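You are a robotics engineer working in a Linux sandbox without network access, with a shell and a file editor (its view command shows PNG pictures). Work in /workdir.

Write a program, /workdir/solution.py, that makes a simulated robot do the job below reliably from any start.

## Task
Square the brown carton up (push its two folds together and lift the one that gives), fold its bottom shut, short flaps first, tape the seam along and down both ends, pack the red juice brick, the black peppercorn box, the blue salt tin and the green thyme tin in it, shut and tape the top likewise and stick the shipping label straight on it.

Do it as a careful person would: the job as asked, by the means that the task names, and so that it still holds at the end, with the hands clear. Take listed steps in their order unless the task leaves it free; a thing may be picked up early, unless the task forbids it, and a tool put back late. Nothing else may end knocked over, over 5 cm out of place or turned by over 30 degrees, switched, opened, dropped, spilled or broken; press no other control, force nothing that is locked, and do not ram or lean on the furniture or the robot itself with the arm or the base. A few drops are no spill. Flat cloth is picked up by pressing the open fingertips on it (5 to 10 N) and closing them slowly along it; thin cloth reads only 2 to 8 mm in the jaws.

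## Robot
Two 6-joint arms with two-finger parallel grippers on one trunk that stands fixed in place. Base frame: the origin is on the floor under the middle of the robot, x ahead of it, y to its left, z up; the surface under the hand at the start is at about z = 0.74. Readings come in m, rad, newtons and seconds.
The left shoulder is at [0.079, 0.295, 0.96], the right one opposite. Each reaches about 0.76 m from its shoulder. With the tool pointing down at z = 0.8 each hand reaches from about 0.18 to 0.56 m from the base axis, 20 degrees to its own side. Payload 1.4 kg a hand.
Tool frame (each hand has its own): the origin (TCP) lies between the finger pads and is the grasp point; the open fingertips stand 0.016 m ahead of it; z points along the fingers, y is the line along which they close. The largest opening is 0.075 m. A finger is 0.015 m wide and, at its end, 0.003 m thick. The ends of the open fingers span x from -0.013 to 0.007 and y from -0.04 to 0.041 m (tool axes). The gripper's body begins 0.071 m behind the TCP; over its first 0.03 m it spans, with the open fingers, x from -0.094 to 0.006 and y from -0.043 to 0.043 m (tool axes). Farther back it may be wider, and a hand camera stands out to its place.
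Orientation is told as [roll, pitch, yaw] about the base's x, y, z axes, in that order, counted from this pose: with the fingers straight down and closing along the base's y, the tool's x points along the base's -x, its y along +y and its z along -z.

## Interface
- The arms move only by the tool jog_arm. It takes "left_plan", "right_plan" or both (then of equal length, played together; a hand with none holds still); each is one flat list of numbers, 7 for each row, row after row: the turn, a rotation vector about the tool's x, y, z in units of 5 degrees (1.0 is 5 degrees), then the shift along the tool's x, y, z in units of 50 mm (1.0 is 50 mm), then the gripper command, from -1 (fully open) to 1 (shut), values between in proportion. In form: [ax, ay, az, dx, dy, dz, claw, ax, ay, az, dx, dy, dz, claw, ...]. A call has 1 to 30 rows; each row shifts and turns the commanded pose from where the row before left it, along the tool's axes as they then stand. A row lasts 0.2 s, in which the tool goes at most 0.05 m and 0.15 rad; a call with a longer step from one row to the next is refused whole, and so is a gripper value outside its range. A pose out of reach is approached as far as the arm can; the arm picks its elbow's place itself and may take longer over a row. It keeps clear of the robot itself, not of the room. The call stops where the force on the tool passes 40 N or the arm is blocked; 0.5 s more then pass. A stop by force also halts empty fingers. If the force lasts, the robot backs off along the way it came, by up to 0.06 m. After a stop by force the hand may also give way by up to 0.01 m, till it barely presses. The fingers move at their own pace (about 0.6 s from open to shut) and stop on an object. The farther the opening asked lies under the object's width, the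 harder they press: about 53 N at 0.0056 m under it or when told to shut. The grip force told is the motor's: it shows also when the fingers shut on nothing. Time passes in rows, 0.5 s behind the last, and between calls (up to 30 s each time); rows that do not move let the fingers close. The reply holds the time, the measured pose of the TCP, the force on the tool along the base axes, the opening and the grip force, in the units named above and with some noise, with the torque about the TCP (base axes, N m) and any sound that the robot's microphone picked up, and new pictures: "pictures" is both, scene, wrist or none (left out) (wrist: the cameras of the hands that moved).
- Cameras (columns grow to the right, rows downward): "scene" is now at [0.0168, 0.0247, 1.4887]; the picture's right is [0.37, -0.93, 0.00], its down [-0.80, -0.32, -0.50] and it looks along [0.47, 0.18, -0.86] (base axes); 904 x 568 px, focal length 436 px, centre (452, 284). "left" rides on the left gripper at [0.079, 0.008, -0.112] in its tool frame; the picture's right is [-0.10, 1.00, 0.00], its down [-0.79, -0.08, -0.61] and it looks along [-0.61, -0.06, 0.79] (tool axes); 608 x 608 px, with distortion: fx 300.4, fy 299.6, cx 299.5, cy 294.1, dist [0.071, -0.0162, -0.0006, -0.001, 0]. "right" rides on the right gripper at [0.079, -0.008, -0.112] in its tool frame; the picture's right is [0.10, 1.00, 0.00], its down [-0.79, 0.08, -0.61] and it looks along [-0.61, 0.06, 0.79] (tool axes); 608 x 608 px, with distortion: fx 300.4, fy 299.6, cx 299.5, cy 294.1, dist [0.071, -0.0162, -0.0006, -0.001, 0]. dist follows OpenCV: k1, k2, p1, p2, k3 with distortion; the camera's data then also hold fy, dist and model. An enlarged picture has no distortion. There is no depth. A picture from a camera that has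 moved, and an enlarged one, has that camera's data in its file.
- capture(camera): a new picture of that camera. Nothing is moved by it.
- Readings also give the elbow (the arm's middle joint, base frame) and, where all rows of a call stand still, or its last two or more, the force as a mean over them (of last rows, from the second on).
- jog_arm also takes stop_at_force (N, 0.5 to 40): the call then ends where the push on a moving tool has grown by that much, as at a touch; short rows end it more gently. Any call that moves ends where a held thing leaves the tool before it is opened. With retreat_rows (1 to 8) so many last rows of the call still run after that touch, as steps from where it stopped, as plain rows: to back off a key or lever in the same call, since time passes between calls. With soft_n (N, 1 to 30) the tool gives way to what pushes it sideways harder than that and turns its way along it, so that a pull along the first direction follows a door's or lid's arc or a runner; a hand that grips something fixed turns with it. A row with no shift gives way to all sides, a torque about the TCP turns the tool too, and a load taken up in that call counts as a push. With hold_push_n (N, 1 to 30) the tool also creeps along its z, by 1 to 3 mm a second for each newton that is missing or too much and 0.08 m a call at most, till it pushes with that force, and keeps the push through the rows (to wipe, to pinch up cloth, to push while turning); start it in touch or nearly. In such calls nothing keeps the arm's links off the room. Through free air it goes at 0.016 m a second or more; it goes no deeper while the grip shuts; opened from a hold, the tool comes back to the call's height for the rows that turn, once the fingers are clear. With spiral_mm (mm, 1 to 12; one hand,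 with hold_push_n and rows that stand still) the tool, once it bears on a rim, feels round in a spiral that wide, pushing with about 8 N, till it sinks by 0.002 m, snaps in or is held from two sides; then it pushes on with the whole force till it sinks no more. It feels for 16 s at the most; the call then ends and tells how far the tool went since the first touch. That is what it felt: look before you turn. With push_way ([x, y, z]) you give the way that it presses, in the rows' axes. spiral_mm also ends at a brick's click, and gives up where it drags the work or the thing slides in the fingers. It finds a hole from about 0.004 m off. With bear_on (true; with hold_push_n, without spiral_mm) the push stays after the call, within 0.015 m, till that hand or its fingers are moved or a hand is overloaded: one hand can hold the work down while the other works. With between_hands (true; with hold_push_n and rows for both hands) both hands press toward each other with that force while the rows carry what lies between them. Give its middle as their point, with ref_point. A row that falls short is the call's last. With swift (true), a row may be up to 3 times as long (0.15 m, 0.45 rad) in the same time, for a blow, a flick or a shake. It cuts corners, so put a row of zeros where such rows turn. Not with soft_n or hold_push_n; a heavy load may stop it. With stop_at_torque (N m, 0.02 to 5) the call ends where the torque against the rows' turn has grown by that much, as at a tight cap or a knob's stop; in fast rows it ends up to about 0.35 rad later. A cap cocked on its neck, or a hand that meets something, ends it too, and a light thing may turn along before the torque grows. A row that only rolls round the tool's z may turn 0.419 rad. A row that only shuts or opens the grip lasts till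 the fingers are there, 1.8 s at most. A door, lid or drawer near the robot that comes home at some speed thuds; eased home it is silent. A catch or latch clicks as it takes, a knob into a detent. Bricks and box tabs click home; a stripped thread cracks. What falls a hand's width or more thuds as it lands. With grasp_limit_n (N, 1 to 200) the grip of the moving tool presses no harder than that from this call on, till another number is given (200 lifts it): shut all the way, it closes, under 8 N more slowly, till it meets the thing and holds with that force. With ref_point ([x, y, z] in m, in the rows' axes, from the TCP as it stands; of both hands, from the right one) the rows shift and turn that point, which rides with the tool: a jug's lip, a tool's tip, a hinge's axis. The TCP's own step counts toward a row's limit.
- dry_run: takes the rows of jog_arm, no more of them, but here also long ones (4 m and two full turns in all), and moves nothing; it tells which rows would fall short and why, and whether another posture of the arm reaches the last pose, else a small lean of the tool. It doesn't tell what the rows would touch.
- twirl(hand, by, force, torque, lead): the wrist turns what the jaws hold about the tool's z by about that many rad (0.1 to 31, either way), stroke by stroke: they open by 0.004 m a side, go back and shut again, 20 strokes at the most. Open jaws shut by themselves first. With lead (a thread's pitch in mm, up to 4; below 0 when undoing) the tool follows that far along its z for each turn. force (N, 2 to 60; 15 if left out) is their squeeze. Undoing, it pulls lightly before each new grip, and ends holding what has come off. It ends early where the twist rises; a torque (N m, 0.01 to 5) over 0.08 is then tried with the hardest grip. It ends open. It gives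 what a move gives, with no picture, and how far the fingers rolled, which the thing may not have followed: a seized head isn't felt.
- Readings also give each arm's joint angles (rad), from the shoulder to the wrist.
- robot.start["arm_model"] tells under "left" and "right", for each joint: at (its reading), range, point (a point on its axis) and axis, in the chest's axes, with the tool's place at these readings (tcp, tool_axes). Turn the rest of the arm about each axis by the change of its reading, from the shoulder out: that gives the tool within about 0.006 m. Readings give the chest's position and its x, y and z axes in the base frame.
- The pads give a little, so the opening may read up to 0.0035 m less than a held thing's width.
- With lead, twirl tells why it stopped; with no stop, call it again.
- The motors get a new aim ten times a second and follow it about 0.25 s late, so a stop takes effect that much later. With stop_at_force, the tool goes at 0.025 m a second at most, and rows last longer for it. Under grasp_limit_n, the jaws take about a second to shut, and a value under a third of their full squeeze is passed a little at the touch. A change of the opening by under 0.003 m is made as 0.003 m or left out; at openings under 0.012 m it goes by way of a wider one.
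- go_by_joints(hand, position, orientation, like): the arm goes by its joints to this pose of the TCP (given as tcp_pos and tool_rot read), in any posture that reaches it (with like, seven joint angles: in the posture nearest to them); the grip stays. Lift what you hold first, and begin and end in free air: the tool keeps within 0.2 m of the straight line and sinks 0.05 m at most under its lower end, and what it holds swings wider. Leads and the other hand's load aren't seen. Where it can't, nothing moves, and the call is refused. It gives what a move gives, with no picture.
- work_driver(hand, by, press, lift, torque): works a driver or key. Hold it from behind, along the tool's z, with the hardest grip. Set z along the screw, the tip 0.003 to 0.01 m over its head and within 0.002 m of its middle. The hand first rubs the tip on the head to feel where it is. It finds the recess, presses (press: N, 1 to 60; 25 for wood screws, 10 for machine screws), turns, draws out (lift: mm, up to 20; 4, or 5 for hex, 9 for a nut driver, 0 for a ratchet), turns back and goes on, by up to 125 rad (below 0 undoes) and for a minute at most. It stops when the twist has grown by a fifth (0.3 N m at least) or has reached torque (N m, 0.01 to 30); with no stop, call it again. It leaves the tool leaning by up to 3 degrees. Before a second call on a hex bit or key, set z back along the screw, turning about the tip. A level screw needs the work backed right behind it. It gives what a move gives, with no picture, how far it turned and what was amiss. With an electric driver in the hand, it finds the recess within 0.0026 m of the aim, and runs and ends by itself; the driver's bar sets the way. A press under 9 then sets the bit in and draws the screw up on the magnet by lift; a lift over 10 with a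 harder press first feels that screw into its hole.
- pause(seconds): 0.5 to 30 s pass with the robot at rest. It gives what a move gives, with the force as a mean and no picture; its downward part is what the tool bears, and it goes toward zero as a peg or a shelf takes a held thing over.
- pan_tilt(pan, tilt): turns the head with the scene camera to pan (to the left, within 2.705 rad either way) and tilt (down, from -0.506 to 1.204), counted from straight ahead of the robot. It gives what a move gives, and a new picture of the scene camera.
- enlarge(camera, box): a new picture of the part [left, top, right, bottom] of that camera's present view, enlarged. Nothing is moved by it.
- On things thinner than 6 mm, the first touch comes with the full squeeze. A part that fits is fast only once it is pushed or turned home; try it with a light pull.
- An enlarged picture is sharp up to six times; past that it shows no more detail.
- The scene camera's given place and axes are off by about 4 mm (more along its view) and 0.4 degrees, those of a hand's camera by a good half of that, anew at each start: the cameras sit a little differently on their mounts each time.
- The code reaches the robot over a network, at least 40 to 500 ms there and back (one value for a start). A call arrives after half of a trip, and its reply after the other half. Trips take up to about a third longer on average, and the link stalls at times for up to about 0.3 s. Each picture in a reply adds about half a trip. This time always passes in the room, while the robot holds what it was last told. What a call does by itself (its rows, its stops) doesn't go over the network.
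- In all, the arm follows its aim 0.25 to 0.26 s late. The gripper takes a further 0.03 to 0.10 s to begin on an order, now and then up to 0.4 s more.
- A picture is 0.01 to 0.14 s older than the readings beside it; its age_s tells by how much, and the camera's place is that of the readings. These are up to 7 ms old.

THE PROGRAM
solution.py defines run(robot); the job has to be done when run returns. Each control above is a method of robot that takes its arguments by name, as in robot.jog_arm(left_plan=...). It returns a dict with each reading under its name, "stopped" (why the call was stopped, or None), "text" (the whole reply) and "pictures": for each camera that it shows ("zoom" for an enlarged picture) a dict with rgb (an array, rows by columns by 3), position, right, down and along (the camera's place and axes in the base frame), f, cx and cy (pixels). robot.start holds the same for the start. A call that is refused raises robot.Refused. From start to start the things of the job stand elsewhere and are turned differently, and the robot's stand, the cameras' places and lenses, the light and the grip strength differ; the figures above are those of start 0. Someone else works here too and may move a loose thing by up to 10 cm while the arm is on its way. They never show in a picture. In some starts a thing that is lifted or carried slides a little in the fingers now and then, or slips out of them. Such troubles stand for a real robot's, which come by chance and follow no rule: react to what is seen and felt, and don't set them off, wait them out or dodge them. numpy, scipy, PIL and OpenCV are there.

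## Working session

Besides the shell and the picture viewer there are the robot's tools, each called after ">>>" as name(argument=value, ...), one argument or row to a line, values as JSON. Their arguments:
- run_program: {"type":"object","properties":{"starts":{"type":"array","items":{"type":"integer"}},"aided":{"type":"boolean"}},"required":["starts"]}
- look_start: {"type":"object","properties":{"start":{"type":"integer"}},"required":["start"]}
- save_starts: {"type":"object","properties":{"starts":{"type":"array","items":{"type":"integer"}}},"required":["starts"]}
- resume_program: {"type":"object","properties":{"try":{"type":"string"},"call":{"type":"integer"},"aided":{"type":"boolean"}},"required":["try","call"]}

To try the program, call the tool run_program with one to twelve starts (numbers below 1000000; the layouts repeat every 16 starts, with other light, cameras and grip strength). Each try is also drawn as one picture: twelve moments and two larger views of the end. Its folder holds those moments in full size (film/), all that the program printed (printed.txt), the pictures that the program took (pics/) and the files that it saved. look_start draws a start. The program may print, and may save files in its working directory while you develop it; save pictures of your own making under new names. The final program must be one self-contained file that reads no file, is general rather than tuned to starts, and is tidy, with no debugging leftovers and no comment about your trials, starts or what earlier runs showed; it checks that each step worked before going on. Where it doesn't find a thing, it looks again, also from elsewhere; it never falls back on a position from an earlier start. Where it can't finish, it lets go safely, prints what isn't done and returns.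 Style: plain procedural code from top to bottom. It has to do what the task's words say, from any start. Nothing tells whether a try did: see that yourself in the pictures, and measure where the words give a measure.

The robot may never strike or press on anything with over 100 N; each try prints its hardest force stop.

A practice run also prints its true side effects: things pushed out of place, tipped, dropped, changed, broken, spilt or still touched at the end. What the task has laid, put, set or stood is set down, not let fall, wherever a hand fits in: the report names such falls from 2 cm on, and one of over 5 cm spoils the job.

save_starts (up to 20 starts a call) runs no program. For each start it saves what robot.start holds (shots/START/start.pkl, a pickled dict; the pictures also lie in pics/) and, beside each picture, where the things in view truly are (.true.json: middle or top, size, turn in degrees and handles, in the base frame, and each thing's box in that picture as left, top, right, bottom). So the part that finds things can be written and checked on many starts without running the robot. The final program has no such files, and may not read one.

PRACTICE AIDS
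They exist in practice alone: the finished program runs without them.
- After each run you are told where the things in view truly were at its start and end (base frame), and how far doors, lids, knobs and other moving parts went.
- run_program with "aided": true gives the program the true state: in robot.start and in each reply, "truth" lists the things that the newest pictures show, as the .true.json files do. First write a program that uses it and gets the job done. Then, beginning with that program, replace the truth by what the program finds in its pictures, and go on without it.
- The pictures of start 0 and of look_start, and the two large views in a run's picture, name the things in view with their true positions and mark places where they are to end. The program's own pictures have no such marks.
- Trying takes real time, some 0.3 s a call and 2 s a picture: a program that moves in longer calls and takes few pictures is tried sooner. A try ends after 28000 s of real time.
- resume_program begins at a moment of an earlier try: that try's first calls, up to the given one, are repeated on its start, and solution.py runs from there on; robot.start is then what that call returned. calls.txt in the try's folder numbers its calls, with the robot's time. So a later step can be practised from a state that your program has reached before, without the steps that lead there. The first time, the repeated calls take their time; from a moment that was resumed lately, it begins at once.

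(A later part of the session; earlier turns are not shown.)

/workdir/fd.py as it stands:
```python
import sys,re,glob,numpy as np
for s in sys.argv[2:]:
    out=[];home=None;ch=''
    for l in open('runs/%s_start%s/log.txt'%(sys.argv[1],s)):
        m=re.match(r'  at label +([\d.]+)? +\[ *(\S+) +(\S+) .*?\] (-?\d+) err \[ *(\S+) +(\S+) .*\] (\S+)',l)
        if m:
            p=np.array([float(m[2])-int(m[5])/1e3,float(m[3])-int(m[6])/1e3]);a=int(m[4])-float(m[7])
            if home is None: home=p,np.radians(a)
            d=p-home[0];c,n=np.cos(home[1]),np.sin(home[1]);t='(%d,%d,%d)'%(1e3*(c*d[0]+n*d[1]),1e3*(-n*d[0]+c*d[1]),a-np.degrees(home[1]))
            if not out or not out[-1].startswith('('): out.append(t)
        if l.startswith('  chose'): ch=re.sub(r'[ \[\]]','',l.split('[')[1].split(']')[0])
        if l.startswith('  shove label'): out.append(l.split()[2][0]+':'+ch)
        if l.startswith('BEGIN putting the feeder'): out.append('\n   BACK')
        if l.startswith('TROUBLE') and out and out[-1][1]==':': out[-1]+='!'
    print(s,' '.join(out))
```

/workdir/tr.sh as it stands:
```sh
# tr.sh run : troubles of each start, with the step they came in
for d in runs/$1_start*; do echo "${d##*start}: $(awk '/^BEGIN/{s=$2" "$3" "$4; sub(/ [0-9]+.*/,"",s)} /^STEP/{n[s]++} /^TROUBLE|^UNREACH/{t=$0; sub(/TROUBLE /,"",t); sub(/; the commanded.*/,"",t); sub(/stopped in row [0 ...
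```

>>> run_program(
  starts=[290,306,296,312,328,297,295,298,300,301,302,303],
  aided=true,
)

```text
start 290: the program ran to its end; ended at 1842 s after 1110 calls; force stops 0; side effects: none; picture: runs/123_start290/film.png
truly, at the start (base frame, m): brown carton middle [0.368, -0.245, 0.742], turned -166.0 degrees; red juice brick middle [0.421, -0.031, 0.758], turned -65.0 degrees; brown carton inside top [0.357, -0.199, 0.818], turned -166.0 degrees; black peppercorn box middle [0.576, -0.088, 0.755], turned -53.0 degrees; blue salt tin middle [0.504, -0.12, 0.76], turned 34.0 degrees; green thyme tin middle [0.653, -0.038, 0.759], turned 104.0 degrees; shipping label middle [0.627, -0.218, 0.815], turned -128.0 degrees; brown carton back wall middle [0.222, -0.28, 0.751], turned to 178.0 degrees (shut 90.0, open 0.0); brown carton back top flap middle [0.243, -0.369, 0.751], turned to 0.0 degrees (shut 90.0, open 0.0); brown carton back bottom flap middle [0.2, -0.191, 0.751], turned to 0.0 degrees (shut 90.0, open 0.0); brown carton right bottom flap middle [0.172, -0.202, 0.744], turned to -0.0 degrees (shut 90.0, open 0.0); brown carton front top flap middle [0.389, -0.334, 0.742], turned to 0.0 degrees (shut 90.0, open 0.0); brown carton left wall middle [0.397, -0.238, 0.748], turned to 2.0 degrees (shut 90.0, open 0.0); brown carton left top flap middle [0.417, -0.323, 0.748], turned to 0.0 degrees (shut 90.0, open 0.0); brown carton front bottom flap middle [0.346, -0.156, 0.742], turned to 0.0 degrees (shut 90.0, open 0.0); brown carton left bottom flap middle [0.376, -0.153, 0.748], turned to 0.0 degrees (shut 90.0, open 0.0)
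truly, at the end (base frame, m): brown carton middle [0.406, -0.095, 0.795], turned -29.0 degrees; brown carton inside top [0.369, -0.163, 0.748], turned -29.0 degrees; blue salt tin middle [0.416, -0.155, 0.767], turned -92.0 degrees; shipping label middle [0.676, -0.243, 0.815], turned -123.0 degrees; brown carton back top flap middle [0.355, -0.199, 0.848], turned to 90.2 degrees (shut 90.0, open 0.0); brown carton right top flap middle [0.431, -0.198, 0.844], turned to 90.0 degrees (shut 90.0, open 0.0); brown carton back wall middle [0.337, -0.233, 0.795], turned to 92.3 degrees (shut 90.0, open 0.0); brown carton left top flap middle [0.312, -0.13, 0.844], turned to 90.0 degrees (shut 90.0, open 0.0); brown carton front top flap middle [0.388, -0.129, 0.848], turned to 90.3 degrees (shut 90.0, open 0.0); brown carton right wall middle [0.465, -0.216, 0.795], turned to 87.7 degrees (shut 90.0, open 0.0); brown carton left wall middle [0.278, -0.113, 0.795], turned to 87.7 degrees (shut 90.0, open 0.0); leaflet middle [0.539, -0.583, 0.873], turned -138.0 degrees; red tape gun middle [0.165, -0.558, 0.769], turned -44.0 degrees; brown carton back bottom flap middle [0.355, -0.199, 0.742], turned to 90.0 degrees (shut 90.0, open 0.0)
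truly, parts that move: brown carton back wall turns from 90 (shut) to 0 (open) degrees: 178 at the start, 45 to 178 on the way, 92.3 at the end; brown carton back top flap turns from 90 (shut) to 0 (open) degrees: 0 at the start, -0.3 to 90.3 on the way, 90.2 at the end; brown carton back bottom flap turns from 90 (shut) to 0 (open) degrees: 0 at the start, -87.8 to 90.3 on the way, 90 at the end; brown carton right bottom flap turns from 90 (shut) to 0 (open) degrees: -0 at the start, -0.1 to 96 on the way, 89.7 at the end; brown carton front top flap turns from 90 (shut) to 0 (open) degrees: 0 at the start, -95.1 to 90.3 on the way, 90.3 at the end; brown carton left wall turns from 90 (shut) to 0 (open) degrees: 2 at the start, 2 to 135 on the way, 87.7 at the end; brown carton left top flap turns from 90 (shut) to 0 (open) degrees: 0 at the start, -109.4 to 104 on the way, 90 at the end; brown carton front bottom flap turns from 90 (shut) to 0 (open) degrees: 0 at the start, -3.3 to 90.3 on the way, 90 at the end
Not done, as the label's feeder is not back in its place: putting the feeder back.
Not done, as the hands cannot reach that: sticking the label on.

start 306: the program ran to its end; ended at 1744 s after 1127 calls; force stops 1, the hardest at 40 N; side effects: none; picture: runs/123_start306/film.png
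truly, at the start (base frame, m): brown carton middle [0.368, -0.245, 0.742], turned -166.0 degrees; red juice brick middle [0.421, -0.031, 0.758], turned -65.0 degrees; brown carton inside top [0.357, -0.199, 0.818], turned -166.0 degrees; black peppercorn box middle [0.576, -0.089, 0.755], turned -54.0 degrees; blue salt tin middle [0.504, -0.121, 0.76], turned 34.0 degrees; green thyme tin middle [0.653, -0.038, 0.759], turned 104.0 degrees; shipping label middle [0.627, -0.218, 0.815], turned -128.0 degrees; brown carton back wall middle [0.222, -0.28, 0.751], turned to 178.0 degrees (shut 90.0, open 0.0); brown carton back top flap middle [0.243, -0.369, 0.751], turned to 0.0 degrees (shut 90.0, open 0.0); brown carton front top flap middle [0.389, -0.334, 0.742], turned to 0.0 degrees (shut 90.0, open 0.0); brown carton left wall middle [0.397, -0.238, 0.748], turned to 2.0 degrees (shut 90.0, open 0.0); brown carton left top flap middle [0.417, -0.323, 0.748], turned to 0.0 degrees (shut 90.0, open 0.0); brown carton back bottom flap middle [0.2, -0.191, 0.751], turned to 0.0 degrees (shut 90.0, open 0.0); brown carton front bottom flap middle [0.346, -0.156, 0.742], turned to 0.0 degrees (shut 90.0, open 0.0); brown carton left bottom flap middle [0.376, -0.153, 0.748], turned to 0.0 degrees (shut 90.0, open 0.0); brown carton right bottom flap middle [0.172, -0.202, 0.744], turned to -0.0 degrees (shut 90.0, open 0.0)
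truly, at the end (base frame, m): brown carton middle [0.437, -0.103, 0.795], turned -37.0 degrees; blue salt tin middle [0.437, -0.163, 0.767], turned -104.0 degrees; shipping label middle [0.672, -0.254, 0.815], turned -129.0 degrees; brown carton back top flap middle [0.373, -0.2, 0.848], turned to 90.2 degrees (shut 90.0, open 0.0); brown carton right top flap middle [0.448, -0.209, 0.844], turned to 90.0 degrees (shut 90.0, open 0.0); brown carton back wall middle [0.351, -0.231, 0.795], turned to 92.5 degrees (shut 90.0, open 0.0); brown carton left top flap middle [0.339, -0.125, 0.844], turned to 90.0 degrees (shut 90.0, open 0.0); brown carton front top flap middle [0.414, -0.134, 0.848], turned to 90.3 degrees (shut 90.0, open 0.0); brown carton right wall middle [0.479, -0.231, 0.795], turned to 87.5 degrees (shut 90.0, open 0.0); leaflet middle [0.539, -0.583, 0.873], turned -138.0 degrees; red tape gun middle [0.163, -0.562, 0.769], turned -43.0 degrees; brown carton left wall middle [0.308, -0.103, 0.795], turned to 87.5 degrees (shut 90.0, open 0.0)
truly, parts that move: brown carton back wall turns from 90 (shut) to 0 (open) degrees: 178 at the start, 45 to 178 on the way, 92.5 at the end; brown carton back top flap turns from 90 (shut) to 0 (open) degrees: 0 at the start, -1.7 to 90.3 on the way, 90.2 at the end; brown carton front top flap turns from 90 (shut) to 0 (open) degrees: 0 at the start, -85.5 to 90.3 on the way, 90.3 at the end; brown carton left wall turns from 90 (shut) to 0 (open) degrees: 2 at the start, 2 to 135 on the way, 87.5 at the end; brown carton left top flap turns from 90 (shut) to 0 (open) degrees: 0 at the start, -108.3 to 97.2 on the way, 90 at the end; brown carton back bottom flap turns from 90 (shut) to 0 (open) degrees: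 0 at the start, -88 to 90.3 on the way, 90 at the end; brown carton front bottom flap turns from 90 (shut) to 0 (open) degrees: 0 at the start, -3.4 to 90.3 on the way, 90 at the end; brown carton left bottom flap turns from 90 (shut) to 0 (open) degrees: 0 at the start, -0.1 to 93.5 on the way, 89.7 at the end
Not done, as the label's feeder is not back in its place: putting the feeder back.
Not done, as the hands cannot reach that: sticking the label on.

start 296: the program ran to its end; ended at 2455 s after 1503 calls; force stops 1, the hardest at 40 N; side effects: none; picture: runs/123_start296/film.png
truly, at the start (base frame, m): brown carton middle [0.251, -0.18, 0.742], turned -135.0 degrees; red juice brick middle [0.415, -0.086, 0.758], turned 83.0 degrees; brown carton inside top [0.218, -0.147, 0.818], turned -135.0 degrees; black peppercorn box middle [0.42, 0.15, 0.755], turned -49.0 degrees; blue salt tin middle [0.529, -0.017, 0.76], turned 35.0 degrees; green thyme tin middle [0.366, -0.004, 0.759], turned -91.0 degrees; shipping label middle [0.495, -0.142, 0.815], turned -135.0 degrees; brown carton front top flap middle [0.316, -0.245, 0.742], turned to 0.0 degrees (shut 90.0, open 0.0); brown carton left top flap middle [0.334, -0.221, 0.748], turned to 0.0 degrees (shut 90.0, open 0.0); brown carton back top flap middle [0.21, -0.351, 0.751], turned to 0.0 degrees (shut 90.0, open 0.0); brown carton left wall middle [0.272, -0.159, 0.748], turned to 2.0 degrees (shut 90.0, open 0.0); leaflet middle [0.455, -0.533, 0.873], turned -135.0 degrees; brown carton back wall middle [0.145, -0.286, 0.751], turned to 178.0 degrees (shut 90.0, open 0.0); brown carton left bottom flap middle [0.21, -0.097, 0.748], turned to 0.0 degrees (shut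 90.0, open 0.0); label feeder middle [0.513, -0.16, 0.777], turned -135.0 degrees; brown carton front bottom flap middle [0.186, -0.116, 0.742], turned to 0.0 degrees (shut 90.0, open 0.0)
truly, at the end (base frame, m): brown carton middle [0.475, 0.115, 0.795], turned -29.0 degrees; brown carton inside top [0.438, 0.048, 0.748], turned -29.0 degrees; black peppercorn box middle [0.373, 0.076, 0.762], turned 152.0 degrees; shipping label middle [0.459, 0.073, 0.85], turned -118.0 degrees; leaflet middle [0.459, -0.539, 0.873], turned -134.0 degrees
truly, parts that move: brown carton front top flap turns from 90 (shut) to 0 (open) degrees: 0 at the start, -93.4 to 90.3 on the way, 90.2 at the end; brown carton left top flap turns from 90 (shut) to 0 (open) degrees: 0 at the start, -110.3 to 101.8 on the way, 89.9 at the end; brown carton back top flap turns from 90 (shut) to 0 (open) degrees: 0 at the start, -33.6 to 90.3 on the way, 90.2 at the end; brown carton left wall turns from 90 (shut) to 0 (open) degrees: 2 at the start, 2 to 135 on the way, 89.8 at the end; brown carton back wall turns from 90 (shut) to 0 (open) degrees: 178 at the start, 45 to 178 on the way, 90.2 at the end; brown carton left bottom flap turns from 90 (shut) to 0 (open) degrees: 0 at the start, -0.8 to 96.4 on the way, 89.7 at the end; brown carton front bottom flap turns from 90 (shut) to 0 (open) degrees: 0 at the start, -5 to 90.3 on the way, 90 at the end; brown carton back bottom flap turns from 90 (shut) to 0 (open) degrees: 0 at the start, -88.3 to 90.3 on the way, 90 at the end

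start 312: the program ran to its end; ended at 2116 s after 1282 calls; force stops 1, the hardest at 40 N; side effects: none; picture: runs/123_start312/film.png
truly, at the start (base frame, m): brown carton middle [0.251, -0.18, 0.742], turned -135.0 degrees; red juice brick middle [0.415, -0.086, 0.758], turned 83.0 degrees; brown carton inside top [0.218, -0.147, 0.818], turned -135.0 degrees; black peppercorn box middle [0.42, 0.15, 0.755], turned -49.0 degrees; blue salt tin middle [0.529, -0.017, 0.76], turned 35.0 degrees; green thyme tin middle [0.366, -0.004, 0.759], turned -91.0 degrees; shipping label middle [0.495, -0.141, 0.815], turned -135.0 degrees; brown carton left top flap middle [0.334, -0.221, 0.748], turned to 0.0 degrees (shut 90.0, open 0.0); brown carton front top flap middle [0.316, -0.245, 0.742], turned to 0.0 degrees (shut 90.0, open 0.0); brown carton left wall middle [0.272, -0.159, 0.748], turned to 2.0 degrees (shut 90.0, open 0.0); brown carton left bottom flap middle [0.21, -0.097, 0.748], turned to 0.0 degrees (shut 90.0, open 0.0); brown carton back top flap middle [0.21, -0.351, 0.751], turned to 0.0 degrees (shut 90.0, open 0.0); brown carton back wall middle [0.145, -0.286, 0.751], turned to 178.0 degrees (shut 90.0, open 0.0); brown carton front bottom flap middle [0.186, -0.116, 0.742], turned to 0.0 degrees (shut 90.0, open 0.0); label feeder middle [0.513, -0.16, 0.777], turned -135.0 degrees; brown carton back bottom flap middle [0.08, -0.222, 0.751], turned to 0.0 degrees (shut 90.0, open 0.0)
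truly, at the end (base frame, m): brown carton middle [0.466, 0.108, 0.795], turned -25.0 degrees; brown carton inside top [0.433, 0.038, 0.748], turned -25.0 degrees; black peppercorn box middle [0.375, 0.026, 0.762], turned -35.0 degrees; shipping label middle [0.455, 0.061, 0.85], turned -114.0 degrees; leaflet middle [0.455, -0.533, 0.873], turned -135.0 degrees
truly, parts that move: brown carton left top flap turns from 90 (shut) to 0 (open) degrees: 0 at the start, -110.3 to 101.9 on the way, 89.9 at the end; brown carton front top flap turns from 90 (shut) to 0 (open) degrees: 0 at the start, -93.4 to 90.3 on the way, 90.2 at the end; brown carton left wall turns from 90 (shut) to 0 (open) degrees: 2 at the start, 2 to 135 on the way, 89.7 at the end; brown carton left bottom flap turns from 90 (shut) to 0 (open) degrees: 0 at the start, -11.5 to 95.2 on the way, 89.7 at the end; brown carton back top flap turns from 90 (shut) to 0 (open) degrees: 0 at the start, -3.6 to 90.3 on the way, 90.2 at the end; brown carton back wall turns from 90 (shut) to 0 (open) degrees: 178 at the start, 45 to 178 on the way, 90.3 at the end; brown carton front bottom flap turns from 90 (shut) to 0 (open) degrees: 0 at the start, -4.3 to 90.3 on the way, 90 at the end; brown carton back bottom flap turns from 90 (shut) to 0 (open) degrees: 0 at the start, -88 to 90.3 on the way, 90 at the end

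start 328: the program ran to its end; ended at 2339 s after 1397 calls; force stops 0; side effects: none; picture: runs/123_start328/film.png
truly, at the start (base frame, m): brown carton middle [0.251, -0.18, 0.742], turned -135.0 degrees; red juice brick middle [0.415, -0.086, 0.758], turned 83.0 degrees; brown carton inside top [0.218, -0.147, 0.818], turned -135.0 degrees; black peppercorn box middle [0.42, 0.15, 0.755], turned -49.0 degrees; blue salt tin middle [0.529, -0.017, 0.76], turned 35.0 degrees; green thyme tin middle [0.366, -0.004, 0.759], turned -91.0 degrees; shipping label middle [0.495, -0.142, 0.815], turned -135.0 degrees; brown carton left top flap middle [0.334, -0.221, 0.748], turned to 0.0 degrees (shut 90.0, open 0.0); brown carton front top flap middle [0.316, -0.245, 0.742], turned to 0.0 degrees (shut 90.0, open 0.0); brown carton left wall middle [0.272, -0.159, 0.748], turned to 2.0 degrees (shut 90.0, open 0.0); brown carton back top flap middle [0.21, -0.351, 0.751], turned to 0.0 degrees (shut 90.0, open 0.0); brown carton back wall middle [0.145, -0.286, 0.751], turned to 178.0 degrees (shut 90.0, open 0.0); brown carton left bottom flap middle [0.21, -0.097, 0.748], turned to 0.0 degrees (shut 90.0, open 0.0); brown carton front bottom flap middle [0.186, -0.116, 0.742], turned to 0.0 degrees (shut 90.0, open 0.0); label feeder middle [0.513, -0.16, 0.777], turned -135.0 degrees; brown carton back bottom flap middle [0.08, -0.222, 0.751], turned to 0.0 degrees (shut 90.0, open 0.0)
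truly, at the end (base frame, m): brown carton middle [0.479, 0.098, 0.795], turned -33.0 degrees; brown carton inside top [0.437, 0.033, 0.748], turned -33.0 degrees; black peppercorn box middle [0.373, 0.027, 0.762], turned -23.0 degrees; shipping label middle [0.459, 0.051, 0.85], turned -121.0 degrees; leaflet middle [0.455, -0.533, 0.873], turned -135.0 degrees
truly, parts that move: brown carton left top flap turns from 90 (shut) to 0 (open) degrees: 0 at the start, -113.5 to 104 on the way, 89.9 at the end; brown carton front top flap turns from 90 (shut) to 0 (open) degrees: 0 at the start, -93.5 to 90.3 on the way, 90.2 at the end; brown carton left wall turns from 90 (shut) to 0 (open) degrees: 2 at the start, 2 to 135 on the way, 89.8 at the end; brown carton back top flap turns from 90 (shut) to 0 (open) degrees: 0 at the start, -3.9 to 90.3 on the way, 90.2 at the end; brown carton back wall turns from 90 (shut) to 0 (open) degrees: 178 at the start, 45 to 178 on the way, 90.2 at the end; brown carton left bottom flap turns from 90 (shut) to 0 (open) degrees: 0 at the start, -7.8 to 96.2 on the way, 89.7 at the end; brown carton front bottom flap turns from 90 (shut) to 0 (open) degrees: 0 at the start, -1.9 to 90.3 on the way, 90 at the end; brown carton back bottom flap turns from 90 (shut) to 0 (open) degrees: 0 at the start, -88 to 90.3 on the way, 90 at the end

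start 297: the program ran to its end; ended at 1204 s after 593 calls; force stops 0; side effects: none; picture: runs/123_start297/film.png
truly, at the start (base frame, m): brown carton middle [0.251, -0.18, 0.742], turned -135.0 degrees; red juice brick middle [0.53, 0.056, 0.758], turned -106.0 degrees; brown carton inside top [0.218, -0.147, 0.818], turned -135.0 degrees; black peppercorn box middle [0.285, 0.013, 0.755], turned 167.0 degrees; blue salt tin middle [0.408, 0.167, 0.76], turned 38.0 degrees; green thyme tin middle [0.431, -0.234, 0.759], turned 127.0 degrees; shipping label middle [0.495, -0.142, 0.815], turned -135.0 degrees; brown carton front top flap middle [0.316, -0.245, 0.742], turned to 0.0 degrees (shut 90.0, open 0.0); brown carton left top flap middle [0.334, -0.221, 0.748], turned to 0.0 degrees (shut 90.0, open 0.0); brown carton back top flap middle [0.21, -0.351, 0.751], turned to 0.0 degrees (shut 90.0, open 0.0); brown carton left bottom flap middle [0.21, -0.097, 0.748], turned to 0.0 degrees (shut 90.0, open 0.0); brown carton left wall middle [0.272, -0.159, 0.748], turned to 2.0 degrees (shut 90.0, open 0.0); brown carton back wall middle [0.145, -0.286, 0.751], turned to 178.0 degrees (shut 90.0, open 0.0); brown carton front bottom flap middle [0.186, -0.116, 0.742], turned to 0.0 degrees (shut 90.0, open 0.0); leaflet middle [0.455, -0.533, 0.873], turned -135.0 degrees; label feeder middle [0.513, -0.16, 0.777], turned -135.0 degrees
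truly, at the end (base frame, m): brown carton middle [0.386, 0.032, 0.743], turned -43.0 degrees; red juice brick middle [0.173, -0.719, 0.758], turned 70.0 degrees; brown carton inside top [0.354, -0.002, 0.82], turned -43.0 degrees; black peppercorn box middle [0.261, -0.709, 0.755], turned 82.0 degrees; blue salt tin middle [0.26, -0.811, 0.76], turned -51.0 degrees; green thyme tin middle [0.192, -0.531, 0.759], turned -175.0 degrees; shipping label middle [0.283, -0.413, 0.815], turned -132.0 degrees; label feeder middle [0.303, -0.43, 0.777], turned -132.0 degrees; leaflet middle [0.455, -0.533, 0.873], turned -135.0 degrees; brown carton back bottom flap middle [0.41, -0.092, 0.887], turned to -53.1 degrees (shut 90.0, open 0.0); brown carton right bottom flap middle [0.442, -0.139, 0.799], turned to 0.1 degrees (shut 90.0, open 0.0)
truly, parts that move: brown carton front top flap turns from 90 (shut) to 0 (open) degrees: 0 at the start, 0 to 2.5 on the way, 1.1 at the end; brown carton left top flap turns from 90 (shut) to 0 (open) degrees: 0 at the start, -1.2 to 0.4 on the way, -1.1 at the end; brown carton back top flap turns from 90 (shut) to 0 (open) degrees: 0 at the start, -1 to 0.5 on the way, -0.5 at the end; brown carton left bottom flap turns from 90 (shut) to 0 (open) degrees: 0 at the start, 0 to 22.8 on the way, 5.8 at the end; brown carton left wall turns from 90 (shut) to 0 (open) degrees: 2 at the start, 2 to 103.6 on the way, 46.6 at the end; brown carton back wall turns from 90 (shut) to 0 (open) degrees: 178 at the start, 76.4 to 178 on the way, 133.4 at the end; brown carton front bottom flap turns from 90 (shut) to 0 (open) degrees: 0 at the start, -7.9 to 0 on the way, -2.1 at the end; brown carton back bottom flap turns from 90 (shut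) to 0 (open) degrees: 0 at the start, -94.1 to 0.5 on the way, -53.1 at the end
Not done, as the walls do not give: squaring the carton up, standing it bottom up, folding the bottom, taping the bottom, turning the carton over, packing, folding the top, taping the top, putting the gun back, putting the feeder back, sticking the label on.

start 295: the program ran to its end; ended at 1565 s after 959 calls; force stops 1, the hardest at 40 N; side effects: none; picture: runs/123_start295/film.png
truly, at the start (base frame, m): brown carton middle [0.391, -0.005, 0.742], turned -87.0 degrees; red juice brick middle [0.306, 0.318, 0.758], turned 68.0 degrees; brown carton inside top [0.344, -0.008, 0.818], turned -87.0 degrees; black peppercorn box middle [0.524, 0.302, 0.755], turned 74.0 degrees; blue salt tin middle [0.318, 0.199, 0.76], turned 167.0 degrees; green thyme tin middle [0.189, 0.181, 0.759], turned -144.0 degrees; shipping label middle [0.549, 0.151, 0.815], turned -92.0 degrees; brown carton front bottom flap middle [0.3, -0.01, 0.742], turned to 0.0 degrees (shut 90.0, open 0.0); brown carton left bottom flap middle [0.302, 0.021, 0.748], turned to 0.0 degrees (shut 90.0, open 0.0); brown carton back bottom flap middle [0.307, -0.159, 0.751], turned to 0.0 degrees (shut 90.0, open 0.0); brown carton left wall middle [0.39, 0.025, 0.748], turned to 2.0 degrees (shut 90.0, open 0.0); brown carton back wall middle [0.398, -0.155, 0.751], turned to 178.0 degrees (shut 90.0, open 0.0); label feeder middle [0.575, 0.15, 0.777], turned -92.0 degrees; brown carton left top flap middle [0.477, 0.029, 0.748], turned to 0.0 degrees (shut 90.0, open 0.0); brown carton front top flap middle [0.482, -0.001, 0.742], turned to 0.0 degrees (shut 90.0, open 0.0);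 brown carton back top flap middle [0.489, -0.151, 0.751], turned to 0.0 degrees (shut 90.0, open 0.0)
truly, at the end (base frame, m): brown carton middle [0.469, 0.047, 0.795], turned -24.0 degrees; green thyme tin middle [0.446, -0.059, 0.765], turned 79.0 degrees; shipping label middle [0.465, -0.002, 0.85], turned -113.0 degrees; red tape gun middle [0.383, -0.364, 0.769], turned 25.0 degrees; blue thyme pot middle [0.325, -0.57, 0.76], turned 90.0 degrees; purple shallot pot middle [0.25, -0.57, 0.76], turned 90.0 degrees
truly, parts that move: brown carton front bottom flap turns from 90 (shut) to 0 (open) degrees: 0 at the start, -4.4 to 90.3 on the way, 90 at the end; brown carton left bottom flap turns from 90 (shut) to 0 (open) degrees: 0 at the start, -0.4 to 95.7 on the way, 89.7 at the end; brown carton back bottom flap turns from 90 (shut) to 0 (open) degrees: 0 at the start, -88.5 to 90.3 on the way, 90 at the end; brown carton left wall turns from 90 (shut) to 0 (open) degrees: 2 at the start, 2 to 135 on the way, 89.2 at the end; brown carton back wall turns from 90 (shut) to 0 (open) degrees: 178 at the start, 45 to 178 on the way, 90.8 at the end; brown carton left top flap turns from 90 (shut) to 0 (open) degrees: 0 at the start, -112.1 to 107.4 on the way, 89.9 at the end; brown carton front top flap turns from 90 (shut) to 0 (open) degrees: 0 at the start, -95.6 to 90.3 on the way, 90.2 at the end; brown carton back top flap turns from 90 (shut) to 0 (open) degrees: 0 at the start, -1.2 to 90.3 on the way, 90.2 at the end

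start 298: the program ran to its end; ended at 1562 s after 941 calls; force stops 0; side effects: none; picture: runs/123_start298/film.png
truly, at the start (base frame, m): brown carton middle [0.355, 0.0, 0.742], turned -90.0 degrees; red juice brick middle [0.311, 0.171, 0.758], turned 97.0 degrees; brown carton inside top [0.308, 0.0, 0.818], turned -90.0 degrees; black peppercorn box middle [0.47, 0.322, 0.755], turned 13.0 degrees; blue salt tin middle [0.259, 0.268, 0.76], turned -166.0 degrees; green thyme tin middle [0.357, 0.312, 0.759], turned 159.0 degrees; shipping label middle [0.5, 0.2, 0.815], turned -90.0 degrees; brown carton left bottom flap middle [0.268, 0.03, 0.748], turned to 0.0 degrees (shut 90.0, open 0.0); brown carton front bottom flap middle [0.264, 0.0, 0.742], turned to 0.0 degrees (shut 90.0, open 0.0); brown carton left wall middle [0.355, 0.03, 0.748], turned to 2.0 degrees (shut 90.0, open 0.0); brown carton back bottom flap middle [0.264, -0.15, 0.751], turned to 0.0 degrees (shut 90.0, open 0.0); brown carton back wall middle [0.355, -0.15, 0.751], turned to 178.0 degrees (shut 90.0, open 0.0); brown carton left top flap middle [0.442, 0.03, 0.748], turned to 0.0 degrees (shut 90.0, open 0.0); brown carton front top flap middle [0.446, 0.0, 0.742], turned to 0.0 degrees (shut 90.0, open 0.0); brown carton back top flap middle [0.446, -0.15, 0.751], turned to 0.0 degrees (shut 90.0, open 0.0); label feeder middle [0.526, 0.2, 0.777], turned -90.0 degrees
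truly, at the end (base frame, m): brown carton middle [0.474, 0.039, 0.795], turned -27.0 degrees; green thyme tin middle [0.457, -0.073, 0.766], turned 121.0 degrees; shipping label middle [0.464, -0.009, 0.851], turned -117.0 degrees; red tape gun middle [0.404, -0.381, 0.769], turned 11.0 degrees; blue thyme pot middle [0.325, -0.57, 0.76], turned 90.0 degrees; purple shallot pot middle [0.25, -0.57, 0.76], turned 90.0 degrees
truly, parts that move: brown carton left bottom flap turns from 90 (shut) to 0 (open) degrees: 0 at the start, -0.3 to 95.2 on the way, 89.7 at the end; brown carton front bottom flap turns from 90 (shut) to 0 (open) degrees: 0 at the start, -3.7 to 90.3 on the way, 90 at the end; brown carton left wall turns from 90 (shut) to 0 (open) degrees: 2 at the start, 2 to 135 on the way, 89.8 at the end; brown carton back bottom flap turns from 90 (shut) to 0 (open) degrees: 0 at the start, -86.8 to 90.3 on the way, 90 at the end; brown carton back wall turns from 90 (shut) to 0 (open) degrees: 178 at the start, 45 to 178 on the way, 90.2 at the end; brown carton left top flap turns from 90 (shut) to 0 (open) degrees: 0 at the start, -113.9 to 106.8 on the way, 89.9 at the end; brown carton front top flap turns from 90 (shut) to 0 (open) degrees: 0 at the start, -94 to 90.3 on the way, 90.2 at the end; brown carton back top flap turns from 90 (shut) to 0 (open) degrees: 0 at the start, -3.5 to 90.3 on the way, 90.2 at the end

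start 300: the program ran to its end; ended at 1393 s after 923 calls; force stops 0; side effects: none; picture: runs/123_start300/film.png
truly, at the start (base frame, m): brown carton middle [0.452, 0.05, 0.742], turned -108.0 degrees; red juice brick middle [0.296, 0.224, 0.758], turned -56.0 degrees; brown carton inside top [0.408, 0.065, 0.818], turned -108.0 degrees; black peppercorn box middle [0.304, 0.352, 0.755], turned -86.0 degrees; blue salt tin middle [0.446, 0.219, 0.76], turned 30.0 degrees; green thyme tin middle [0.404, 0.384, 0.759], turned -115.0 degrees; shipping label middle [0.531, 0.364, 0.815], turned -115.0 degrees; brown carton back bottom flap middle [0.318, -0.063, 0.751], turned to 0.0 degrees (shut 90.0, open 0.0); brown carton back wall middle [0.405, -0.092, 0.751], turned to 178.0 degrees (shut 90.0, open 0.0); brown carton front bottom flap middle [0.366, 0.079, 0.742], turned to 0.0 degrees (shut 90.0, open 0.0); brown carton left bottom flap middle [0.379, 0.106, 0.748], turned to 0.0 degrees (shut 90.0, open 0.0); brown carton left wall middle [0.462, 0.079, 0.748], turned to 2.0 degrees (shut 90.0, open 0.0); label feeder middle [0.554, 0.353, 0.777], turned -115.0 degrees; brown carton back top flap middle [0.492, -0.121, 0.751], turned to 0.0 degrees (shut 90.0, open 0.0); brown carton front top flap middle [0.539, 0.021, 0.742], turned to 0.0 degrees (shut 90.0, open 0.0); brown carton left top flap middle [0.545, 0.051, 0.748], turned to 0.0 degrees (shut 90.0, open 0.0)
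truly, at the end (base frame, m): brown carton middle [0.476, 0.043, 0.795], turned -31.0 degrees; green thyme tin middle [0.439, -0.062, 0.765], turned -142.0 degrees; shipping label middle [0.461, -0.009, 0.85], turned -119.0 degrees; purple shallot pot middle [0.3, -0.52, 0.76], turned 90.0 degrees; red tape gun middle [0.424, -0.301, 0.769], turned 12.0 degrees; blue thyme pot middle [0.375, -0.52, 0.76], turned 90.0 degrees; black vinegar pot middle [0.45, -0.52, 0.76], turned 90.0 degrees
truly, parts that move: brown carton back bottom flap turns from 90 (shut) to 0 (open) degrees: 0 at the start, -85.9 to 90.3 on the way, 90 at the end; brown carton back wall turns from 90 (shut) to 0 (open) degrees: 178 at the start, 45 to 178 on the way, 90.2 at the end; brown carton front bottom flap turns from 90 (shut) to 0 (open) degrees: 0 at the start, -2.2 to 90.3 on the way, 90 at the end; brown carton left bottom flap turns from 90 (shut) to 0 (open) degrees: 0 at the start, -0.3 to 103.1 on the way, 89.7 at the end; brown carton left wall turns from 90 (shut) to 0 (open) degrees: 2 at the start, 2 to 135 on the way, 89.8 at the end; brown carton back top flap turns from 90 (shut) to 0 (open) degrees: 0 at the start, -4.3 to 90.3 on the way, 90.2 at the end; brown carton front top flap turns from 90 (shut) to 0 (open) degrees: 0 at the start, -92.4 to 90.3 on the way, 90.2 at the end; brown carton left top flap turns from 90 (shut) to 0 (open) degrees: 0 at the start, -112.2 to 104.9 on the way, 89.9 at the end

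start 301: the program ran to its end; ended at 1521 s after 894 calls; force stops 0; side effects: none; picture: runs/123_start301/film.png
truly, at the start (base frame, m): brown carton middle [0.393, -0.04, 0.742], turned -73.0 degrees; red juice brick middle [0.337, 0.263, 0.758], turned -95.0 degrees; brown carton inside top [0.348, -0.054, 0.818], turned -73.0 degrees; black peppercorn box middle [0.447, 0.246, 0.755], turned -175.0 degrees; blue salt tin middle [0.377, 0.166, 0.76], turned 11.0 degrees; green thyme tin middle [0.439, 0.327, 0.759], turned -46.0 degrees; shipping label middle [0.55, 0.195, 0.815], turned -100.0 degrees; brown carton left bottom flap middle [0.301, -0.036, 0.748], turned to 0.0 degrees (shut 90.0, open 0.0); label feeder middle [0.576, 0.19, 0.777], turned -100.0 degrees; brown carton front bottom flap middle [0.306, -0.066, 0.742], turned to 0.0 degrees (shut 90.0, open 0.0); brown carton left wall middle [0.385, -0.011, 0.748], turned to 2.0 degrees (shut 90.0, open 0.0); brown carton back bottom flap middle [0.349, -0.21, 0.751], turned to 0.0 degrees (shut 90.0, open 0.0); brown carton left top flap middle [0.469, 0.013, 0.748], turned to 0.0 degrees (shut 90.0, open 0.0); brown carton back wall middle [0.436, -0.184, 0.751], turned to 178.0 degrees (shut 90.0, open 0.0); brown carton front top flap middle [0.481, -0.014, 0.742], turned to 0.0 degrees (shut 90.0, open 0.0); brown carton back top flap middle [0.524, -0.158, 0.751], turned to 0.0 degrees (shut 90.0, open 0.0)
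truly, at the end (base frame, m): brown carton middle [0.473, 0.031, 0.795], turned -25.0 degrees; green thyme tin middle [0.45, -0.077, 0.765], turned -72.0 degrees; shipping label middle [0.468, -0.014, 0.85], turned -114.0 degrees; red tape gun middle [0.412, -0.394, 0.769], turned 16.0 degrees; brown carton back top flap middle [0.43, -0.076, 0.848], turned to 90.2 degrees (shut 90.0, open 0.0); purple shallot pot middle [0.3, -0.57, 0.76], turned 90.0 degrees; blue thyme pot middle [0.375, -0.57, 0.76], turned 90.0 degrees; brown carton back wall middle [0.414, -0.111, 0.795], turned to 92.4 degrees (shut 90.0, open 0.0)
truly, parts that move: brown carton left bottom flap turns from 90 (shut) to 0 (open) degrees: 0 at the start, -5.5 to 102.9 on the way, 89.7 at the end; brown carton front bottom flap turns from 90 (shut) to 0 (open) degrees: 0 at the start, -5 to 90.3 on the way, 90 at the end; brown carton left wall turns from 90 (shut) to 0 (open) degrees: 2 at the start, 2 to 135 on the way, 87.6 at the end; brown carton back bottom flap turns from 90 (shut) to 0 (open) degrees: 0 at the start, -88.1 to 90.3 on the way, 90 at the end; brown carton left top flap turns from 90 (shut) to 0 (open) degrees: 0 at the start, -114 to 106 on the way, 89.9 at the end; brown carton back wall turns from 90 (shut) to 0 (open) degrees: 178 at the start, 45 to 178 on the way, 92.4 at the end; brown carton front top flap turns from 90 (shut) to 0 (open) degrees: 0 at the start, -93.3 to 90.3 on the way, 90.2 at the end; brown carton back top flap turns from 90 (shut) to 0 (open) degrees: 0 at the start, -0.9 to 90.3 on the way, 90.2 at the end

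start 302: the program ran to its end; ended at 1713 s after 985 calls; force stops 0; side effects: none; picture: runs/123_start302/film.png
truly, at the start (base frame, m): brown carton middle [0.507, 0.003, 0.742], turned -91.0 degrees; red juice brick middle [0.378, 0.316, 0.758], turned 0.0 degrees; brown carton inside top [0.46, 0.004, 0.818], turned -91.0 degrees; black peppercorn box middle [0.57, 0.316, 0.755], turned -2.0 degrees; blue salt tin middle [0.445, 0.172, 0.76], turned -84.0 degrees; green thyme tin middle [0.563, 0.22, 0.759], turned -60.0 degrees; shipping label middle [0.651, 0.18, 0.815], turned -87.0 degrees; brown carton front bottom flap middle [0.416, 0.005, 0.742], turned to 0.0 degrees (shut 90.0, open 0.0); brown carton back bottom flap middle [0.414, -0.145, 0.751], turned to 0.0 degrees (shut 90.0, open 0.0); brown carton left bottom flap middle [0.42, 0.035, 0.748], turned to 0.0 degrees (shut 90.0, open 0.0); brown carton left wall middle [0.508, 0.034, 0.748], turned to 2.0 degrees (shut 90.0, open 0.0); brown carton back wall middle [0.506, -0.146, 0.751], turned to 178.0 degrees (shut 90.0, open 0.0); brown carton left top flap middle [0.595, 0.033, 0.748], turned to 0.0 degrees (shut 90.0, open 0.0); brown carton front top flap middle [0.599, 0.002, 0.742], turned to 0.0 degrees (shut 90.0, open 0.0); brown carton back top flap middle [0.597, -0.147, 0.751], turned to 0.0 degrees (shut 90.0, open 0.0); label feeder middle [0.677, 0.182, 0.777], turned -87.0 degrees
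truly, at the end (base frame, m): brown carton middle [0.401, -0.097, 0.795], turned 148.0 degrees; black peppercorn box middle [0.376, -0.037, 0.762], turned -34.0 degrees; green thyme tin middle [0.442, -0.047, 0.766], turned 49.0 degrees; shipping label middle [0.467, -0.014, 0.85], turned -122.0 degrees; brown carton front top flap middle [0.421, -0.065, 0.848], turned to 90.2 degrees (shut 90.0, open 0.0); purple shallot pot middle [0.4, -0.57, 0.76], turned 90.0 degrees
truly, parts that move: brown carton front bottom flap turns from 90 (shut) to 0 (open) degrees: 0 at the start, -1 to 90.3 on the way, 90 at the end; brown carton back bottom flap turns from 90 (shut) to 0 (open) degrees: 0 at the start, -87.6 to 90.3 on the way, 90 at the end; brown carton left bottom flap turns from 90 (shut) to 0 (open) degrees: 0 at the start, -0.4 to 105 on the way, 89.7 at the end; brown carton left wall turns from 90 (shut) to 0 (open) degrees: 2 at the start, 2 to 135 on the way, 89.1 at the end; brown carton back wall turns from 90 (shut) to 0 (open) degrees: 178 at the start, 45 to 178 on the way, 90.9 at the end; brown carton left top flap turns from 90 (shut) to 0 (open) degrees: 0 at the start, -2.3 to 95.2 on the way, 89.9 at the end; brown carton front top flap turns from 90 (shut) to 0 (open) degrees: 0 at the start, 0 to 90.3 on the way, 90.2 at the end; brown carton back top flap turns from 90 (shut) to 0 (open) degrees: 0 at the start, -96.7 to 90.3 on the way, 90.2 at the end

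start 303: the program ran to its end; ended at 1683 s after 936 calls; force stops 0; side effects: none; picture: runs/123_start303/film.png
truly, at the start (base frame, m): brown carton middle [0.521, 0.04, 0.742], turned -93.0 degrees; red juice brick middle [0.347, 0.281, 0.758], turned 82.0 degrees; brown carton inside top [0.474, 0.043, 0.818], turned -93.0 degrees; black peppercorn box middle [0.457, 0.31, 0.755], turned 103.0 degrees; blue salt tin middle [0.431, 0.206, 0.76], turned -78.0 degrees; green thyme tin middle [0.441, 0.4, 0.759], turned 178.0 degrees; shipping label middle [0.578, 0.312, 0.815], turned -73.0 degrees; brown carton back bottom flap middle [0.421, -0.104, 0.751], turned to 0.0 degrees (shut 90.0, open 0.0); brown carton front bottom flap middle [0.43, 0.045, 0.742], turned to 0.0 degrees (shut 90.0, open 0.0); brown carton right bottom flap middle [0.424, -0.135, 0.744], turned to -0.0 degrees (shut 90.0, open 0.0); brown carton left bottom flap middle [0.435, 0.075, 0.748], turned to 0.0 degrees (shut 90.0, open 0.0); label feeder middle [0.602, 0.32, 0.777], turned -73.0 degrees; brown carton back wall middle [0.513, -0.109, 0.751], turned to 178.0 degrees (shut 90.0, open 0.0); brown carton left wall middle [0.522, 0.07, 0.748], turned to 2.0 degrees (shut 90.0, open 0.0); red tape gun middle [0.481, -0.286, 0.769], turned 12.0 degrees; brown carton back top flap middle [0.604, -0.114, 0.751], turned to 0.0 degrees (shut 90.0, open 0.0)
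truly, at the end (base frame, m): brown carton middle [0.419, -0.112, 0.795], turned 155.0 degrees; green thyme tin middle [0.461, -0.078, 0.765], turned 148.0 degrees; shipping label middle [0.478, -0.016, 0.85], turned -115.0 degrees; purple shallot pot middle [0.35, -0.52, 0.76], turned 90.0 degrees; blue thyme pot middle [0.425, -0.52, 0.76], turned 90.0 degrees; red tape gun middle [0.478, -0.289, 0.769], turned 12.0 degrees; brown carton front top flap middle [0.435, -0.077, 0.848], turned to 90.2 degrees (shut 90.0, open 0.0)
truly, parts that move: brown carton back bottom flap turns from 90 (shut) to 0 (open) degrees: 0 at the start, -87.2 to 90.3 on the way, 90 at the end; brown carton front bottom flap turns from 90 (shut) to 0 (open) degrees: 0 at the start, -1.1 to 90.3 on the way, 90 at the end; brown carton right bottom flap turns from 90 (shut) to 0 (open) degrees: -0 at the start, -0.1 to 94.5 on the way, 89.7 at the end; brown carton left bottom flap turns from 90 (shut) to 0 (open) degrees: 0 at the start, -0.2 to 104.4 on the way, 89.7 at the end; brown carton back wall turns from 90 (shut) to 0 (open) degrees: 178 at the start, 45 to 178 on the way, 90.1 at the end; brown carton left wall turns from 90 (shut) to 0 (open) degrees: 2 at the start, 2 to 135 on the way, 89.9 at the end; brown carton back top flap turns from 90 (shut) to 0 (open) degrees: 0 at the start, -94.3 to 90.3 on the way, 90.2 at the end; brown carton front top flap turns from 90 (shut) to 0 (open) degrees: 0 at the start, -0.7 to 90.3 on the way, 90.2 at the end
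```

```bash
cd /workdir && sh tr.sh 123 260 && python fd.py 123 290 306 296 312 328 297
```

```text
290: [making room] 184:the hands cannot reach that| 204:the red juice brick is not in the hand| [taping the bottom] 771:the hands cannot reach that| [taping the top] 1652:the hands cannot reach that| [putting the feeder] 1965:the hands cannot reach that| 1967:the h
295: [folding the bottom] 471:(left hand): the arm was blocked| 478:(left hand): the arm was blocked| [taping the bottom] 587:the hands cannot reach that| 732:(left hand): the force on the tool passed its limit | [folding the top] 1408:(left hand): the arm was bloc
296: [making room] 855:(right hand): the held thing left the tool| [squaring the carton] 1086:the flap is not in the hand| [taping the bottom] 1583:the hands cannot reach that| [packing] 2139:the hands cannot reach that| [putting the feeder] 2803:(right hand): the 
297: [making room] 560:(right hand): the arm was blocked (hand on something| 620:(right hand): the arm was blocked (hand on something| [squaring the carton] 1071:the walls do not give| 1185:the walls do not give| 1285:the walls do not give| 1381:the walls do not gi
298: 
300: [taping the bottom] 551:the hands cannot reach that| [packing] 1024:the black peppercorn box is not in the hand| 
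301: 
302: [making room] 92:(right hand): the held thing left the tool| [taping the bottom] 609:the hands cannot reach that| [packing] 1029:the red juice brick is not in the hand| 
303: [taping the bottom] 557:the hands cannot reach that| [packing] 1012:the black peppercorn box is not in the hand| [taping the top] 1366:the hands cannot reach that| 
306: [making room] 166:the hands cannot reach that| [squaring the carton] 352:(left hand): the force on the tool passed its limit | [taping the bottom] 807:the hands cannot reach that| [packing] 1335:the hands cannot reach that| [putting the feeder] 2035:the hands 
312: [making room] 614:(right hand): the arm was blocked (hand on something| 660:(right hand): the arm was blocked (hand on something| [taping the top] 2198:the hands cannot reach that| [putting the feeder] 2494:(right hand): the force on the tool passed its limit|
328: [making room] 644:(right hand): the arm was blocked (hand on something| 695:(right hand): the arm was blocked (hand on something| 753:(right hand): the arm was blocked (hand on something| [squaring the carton] 1094:(right hand): the arm was blocked| [packing] 
290 (0,0,0) r:55,0,180,1.35 (38,0,16) r:55,-30,180,1.35 (54,10,4) 
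   BACK (54,10,4)
306 (0,0,0) r:55,0,180,1.35 (57,0,0) 
   BACK (57,0,0)
296 (0,0,0) r:55,0,0,1 (30,0,0) r:-20,45,0,0.7 (43,-68,12) r:0,45,0,0.7 (55,-195,6) r:15,45,0,0.7 (69,-330,8) r:30,45,0,1 (69,-334,5) r:0,0,180,1.35 (68,-346,2) 
   BACK (68,-346,2) r:30,15,0,1! (66,-218,-3) r:45,0,0,0.7 (68,-129,0) r:55,15,180,1 (68,-1,0) r:-10,-15,0,0.7 (24,1,-3)
312 (0,0,0) r:55,0,0,1 (28,0,1) r:-20,15,0,0.7! (26,-21,6) r:-20,0,0,0.7! (29,-40,2) r:-20,0,0,0.7 (35,-147,3) r:-20,0,0,1 (41,-263,3) r:30,45,0,1 (46,-344,3) 
   BACK (46,-344,1) r:30,15,0,1! (45,-228,-2) r:55,0,0,1 (47,-135,0) r:55,15,180,0.7 (45,-3,0)
328 (0,0,0) r:55,0,0,1 (26,0,0) r:-20,15,0,0.7! (23,-19,7) r:-20,0,0,0.7! (29,-58,2) r:-20,0,0,0.7! (34,-156,4) r:-20,0,0,1 (38,-259,2) r:30,45,0,1 (43,-350,3) 
   BACK (43,-350,3) r:30,15,0,1 (43,-210,-2) r:55,0,0,1 (44,-121,0) r:55,15,180,0.7 (43,-5,-1)
297 (0,0,0) r:55,0,0,1 (25,0,1) r:-20,15,0,0.7! (33,-99,10) r:-20,0,0,0.7! (40,-197,4) r:-20,0,0,1 (40,-309,4) r:30,45,0,1 (42,-341,3)
```

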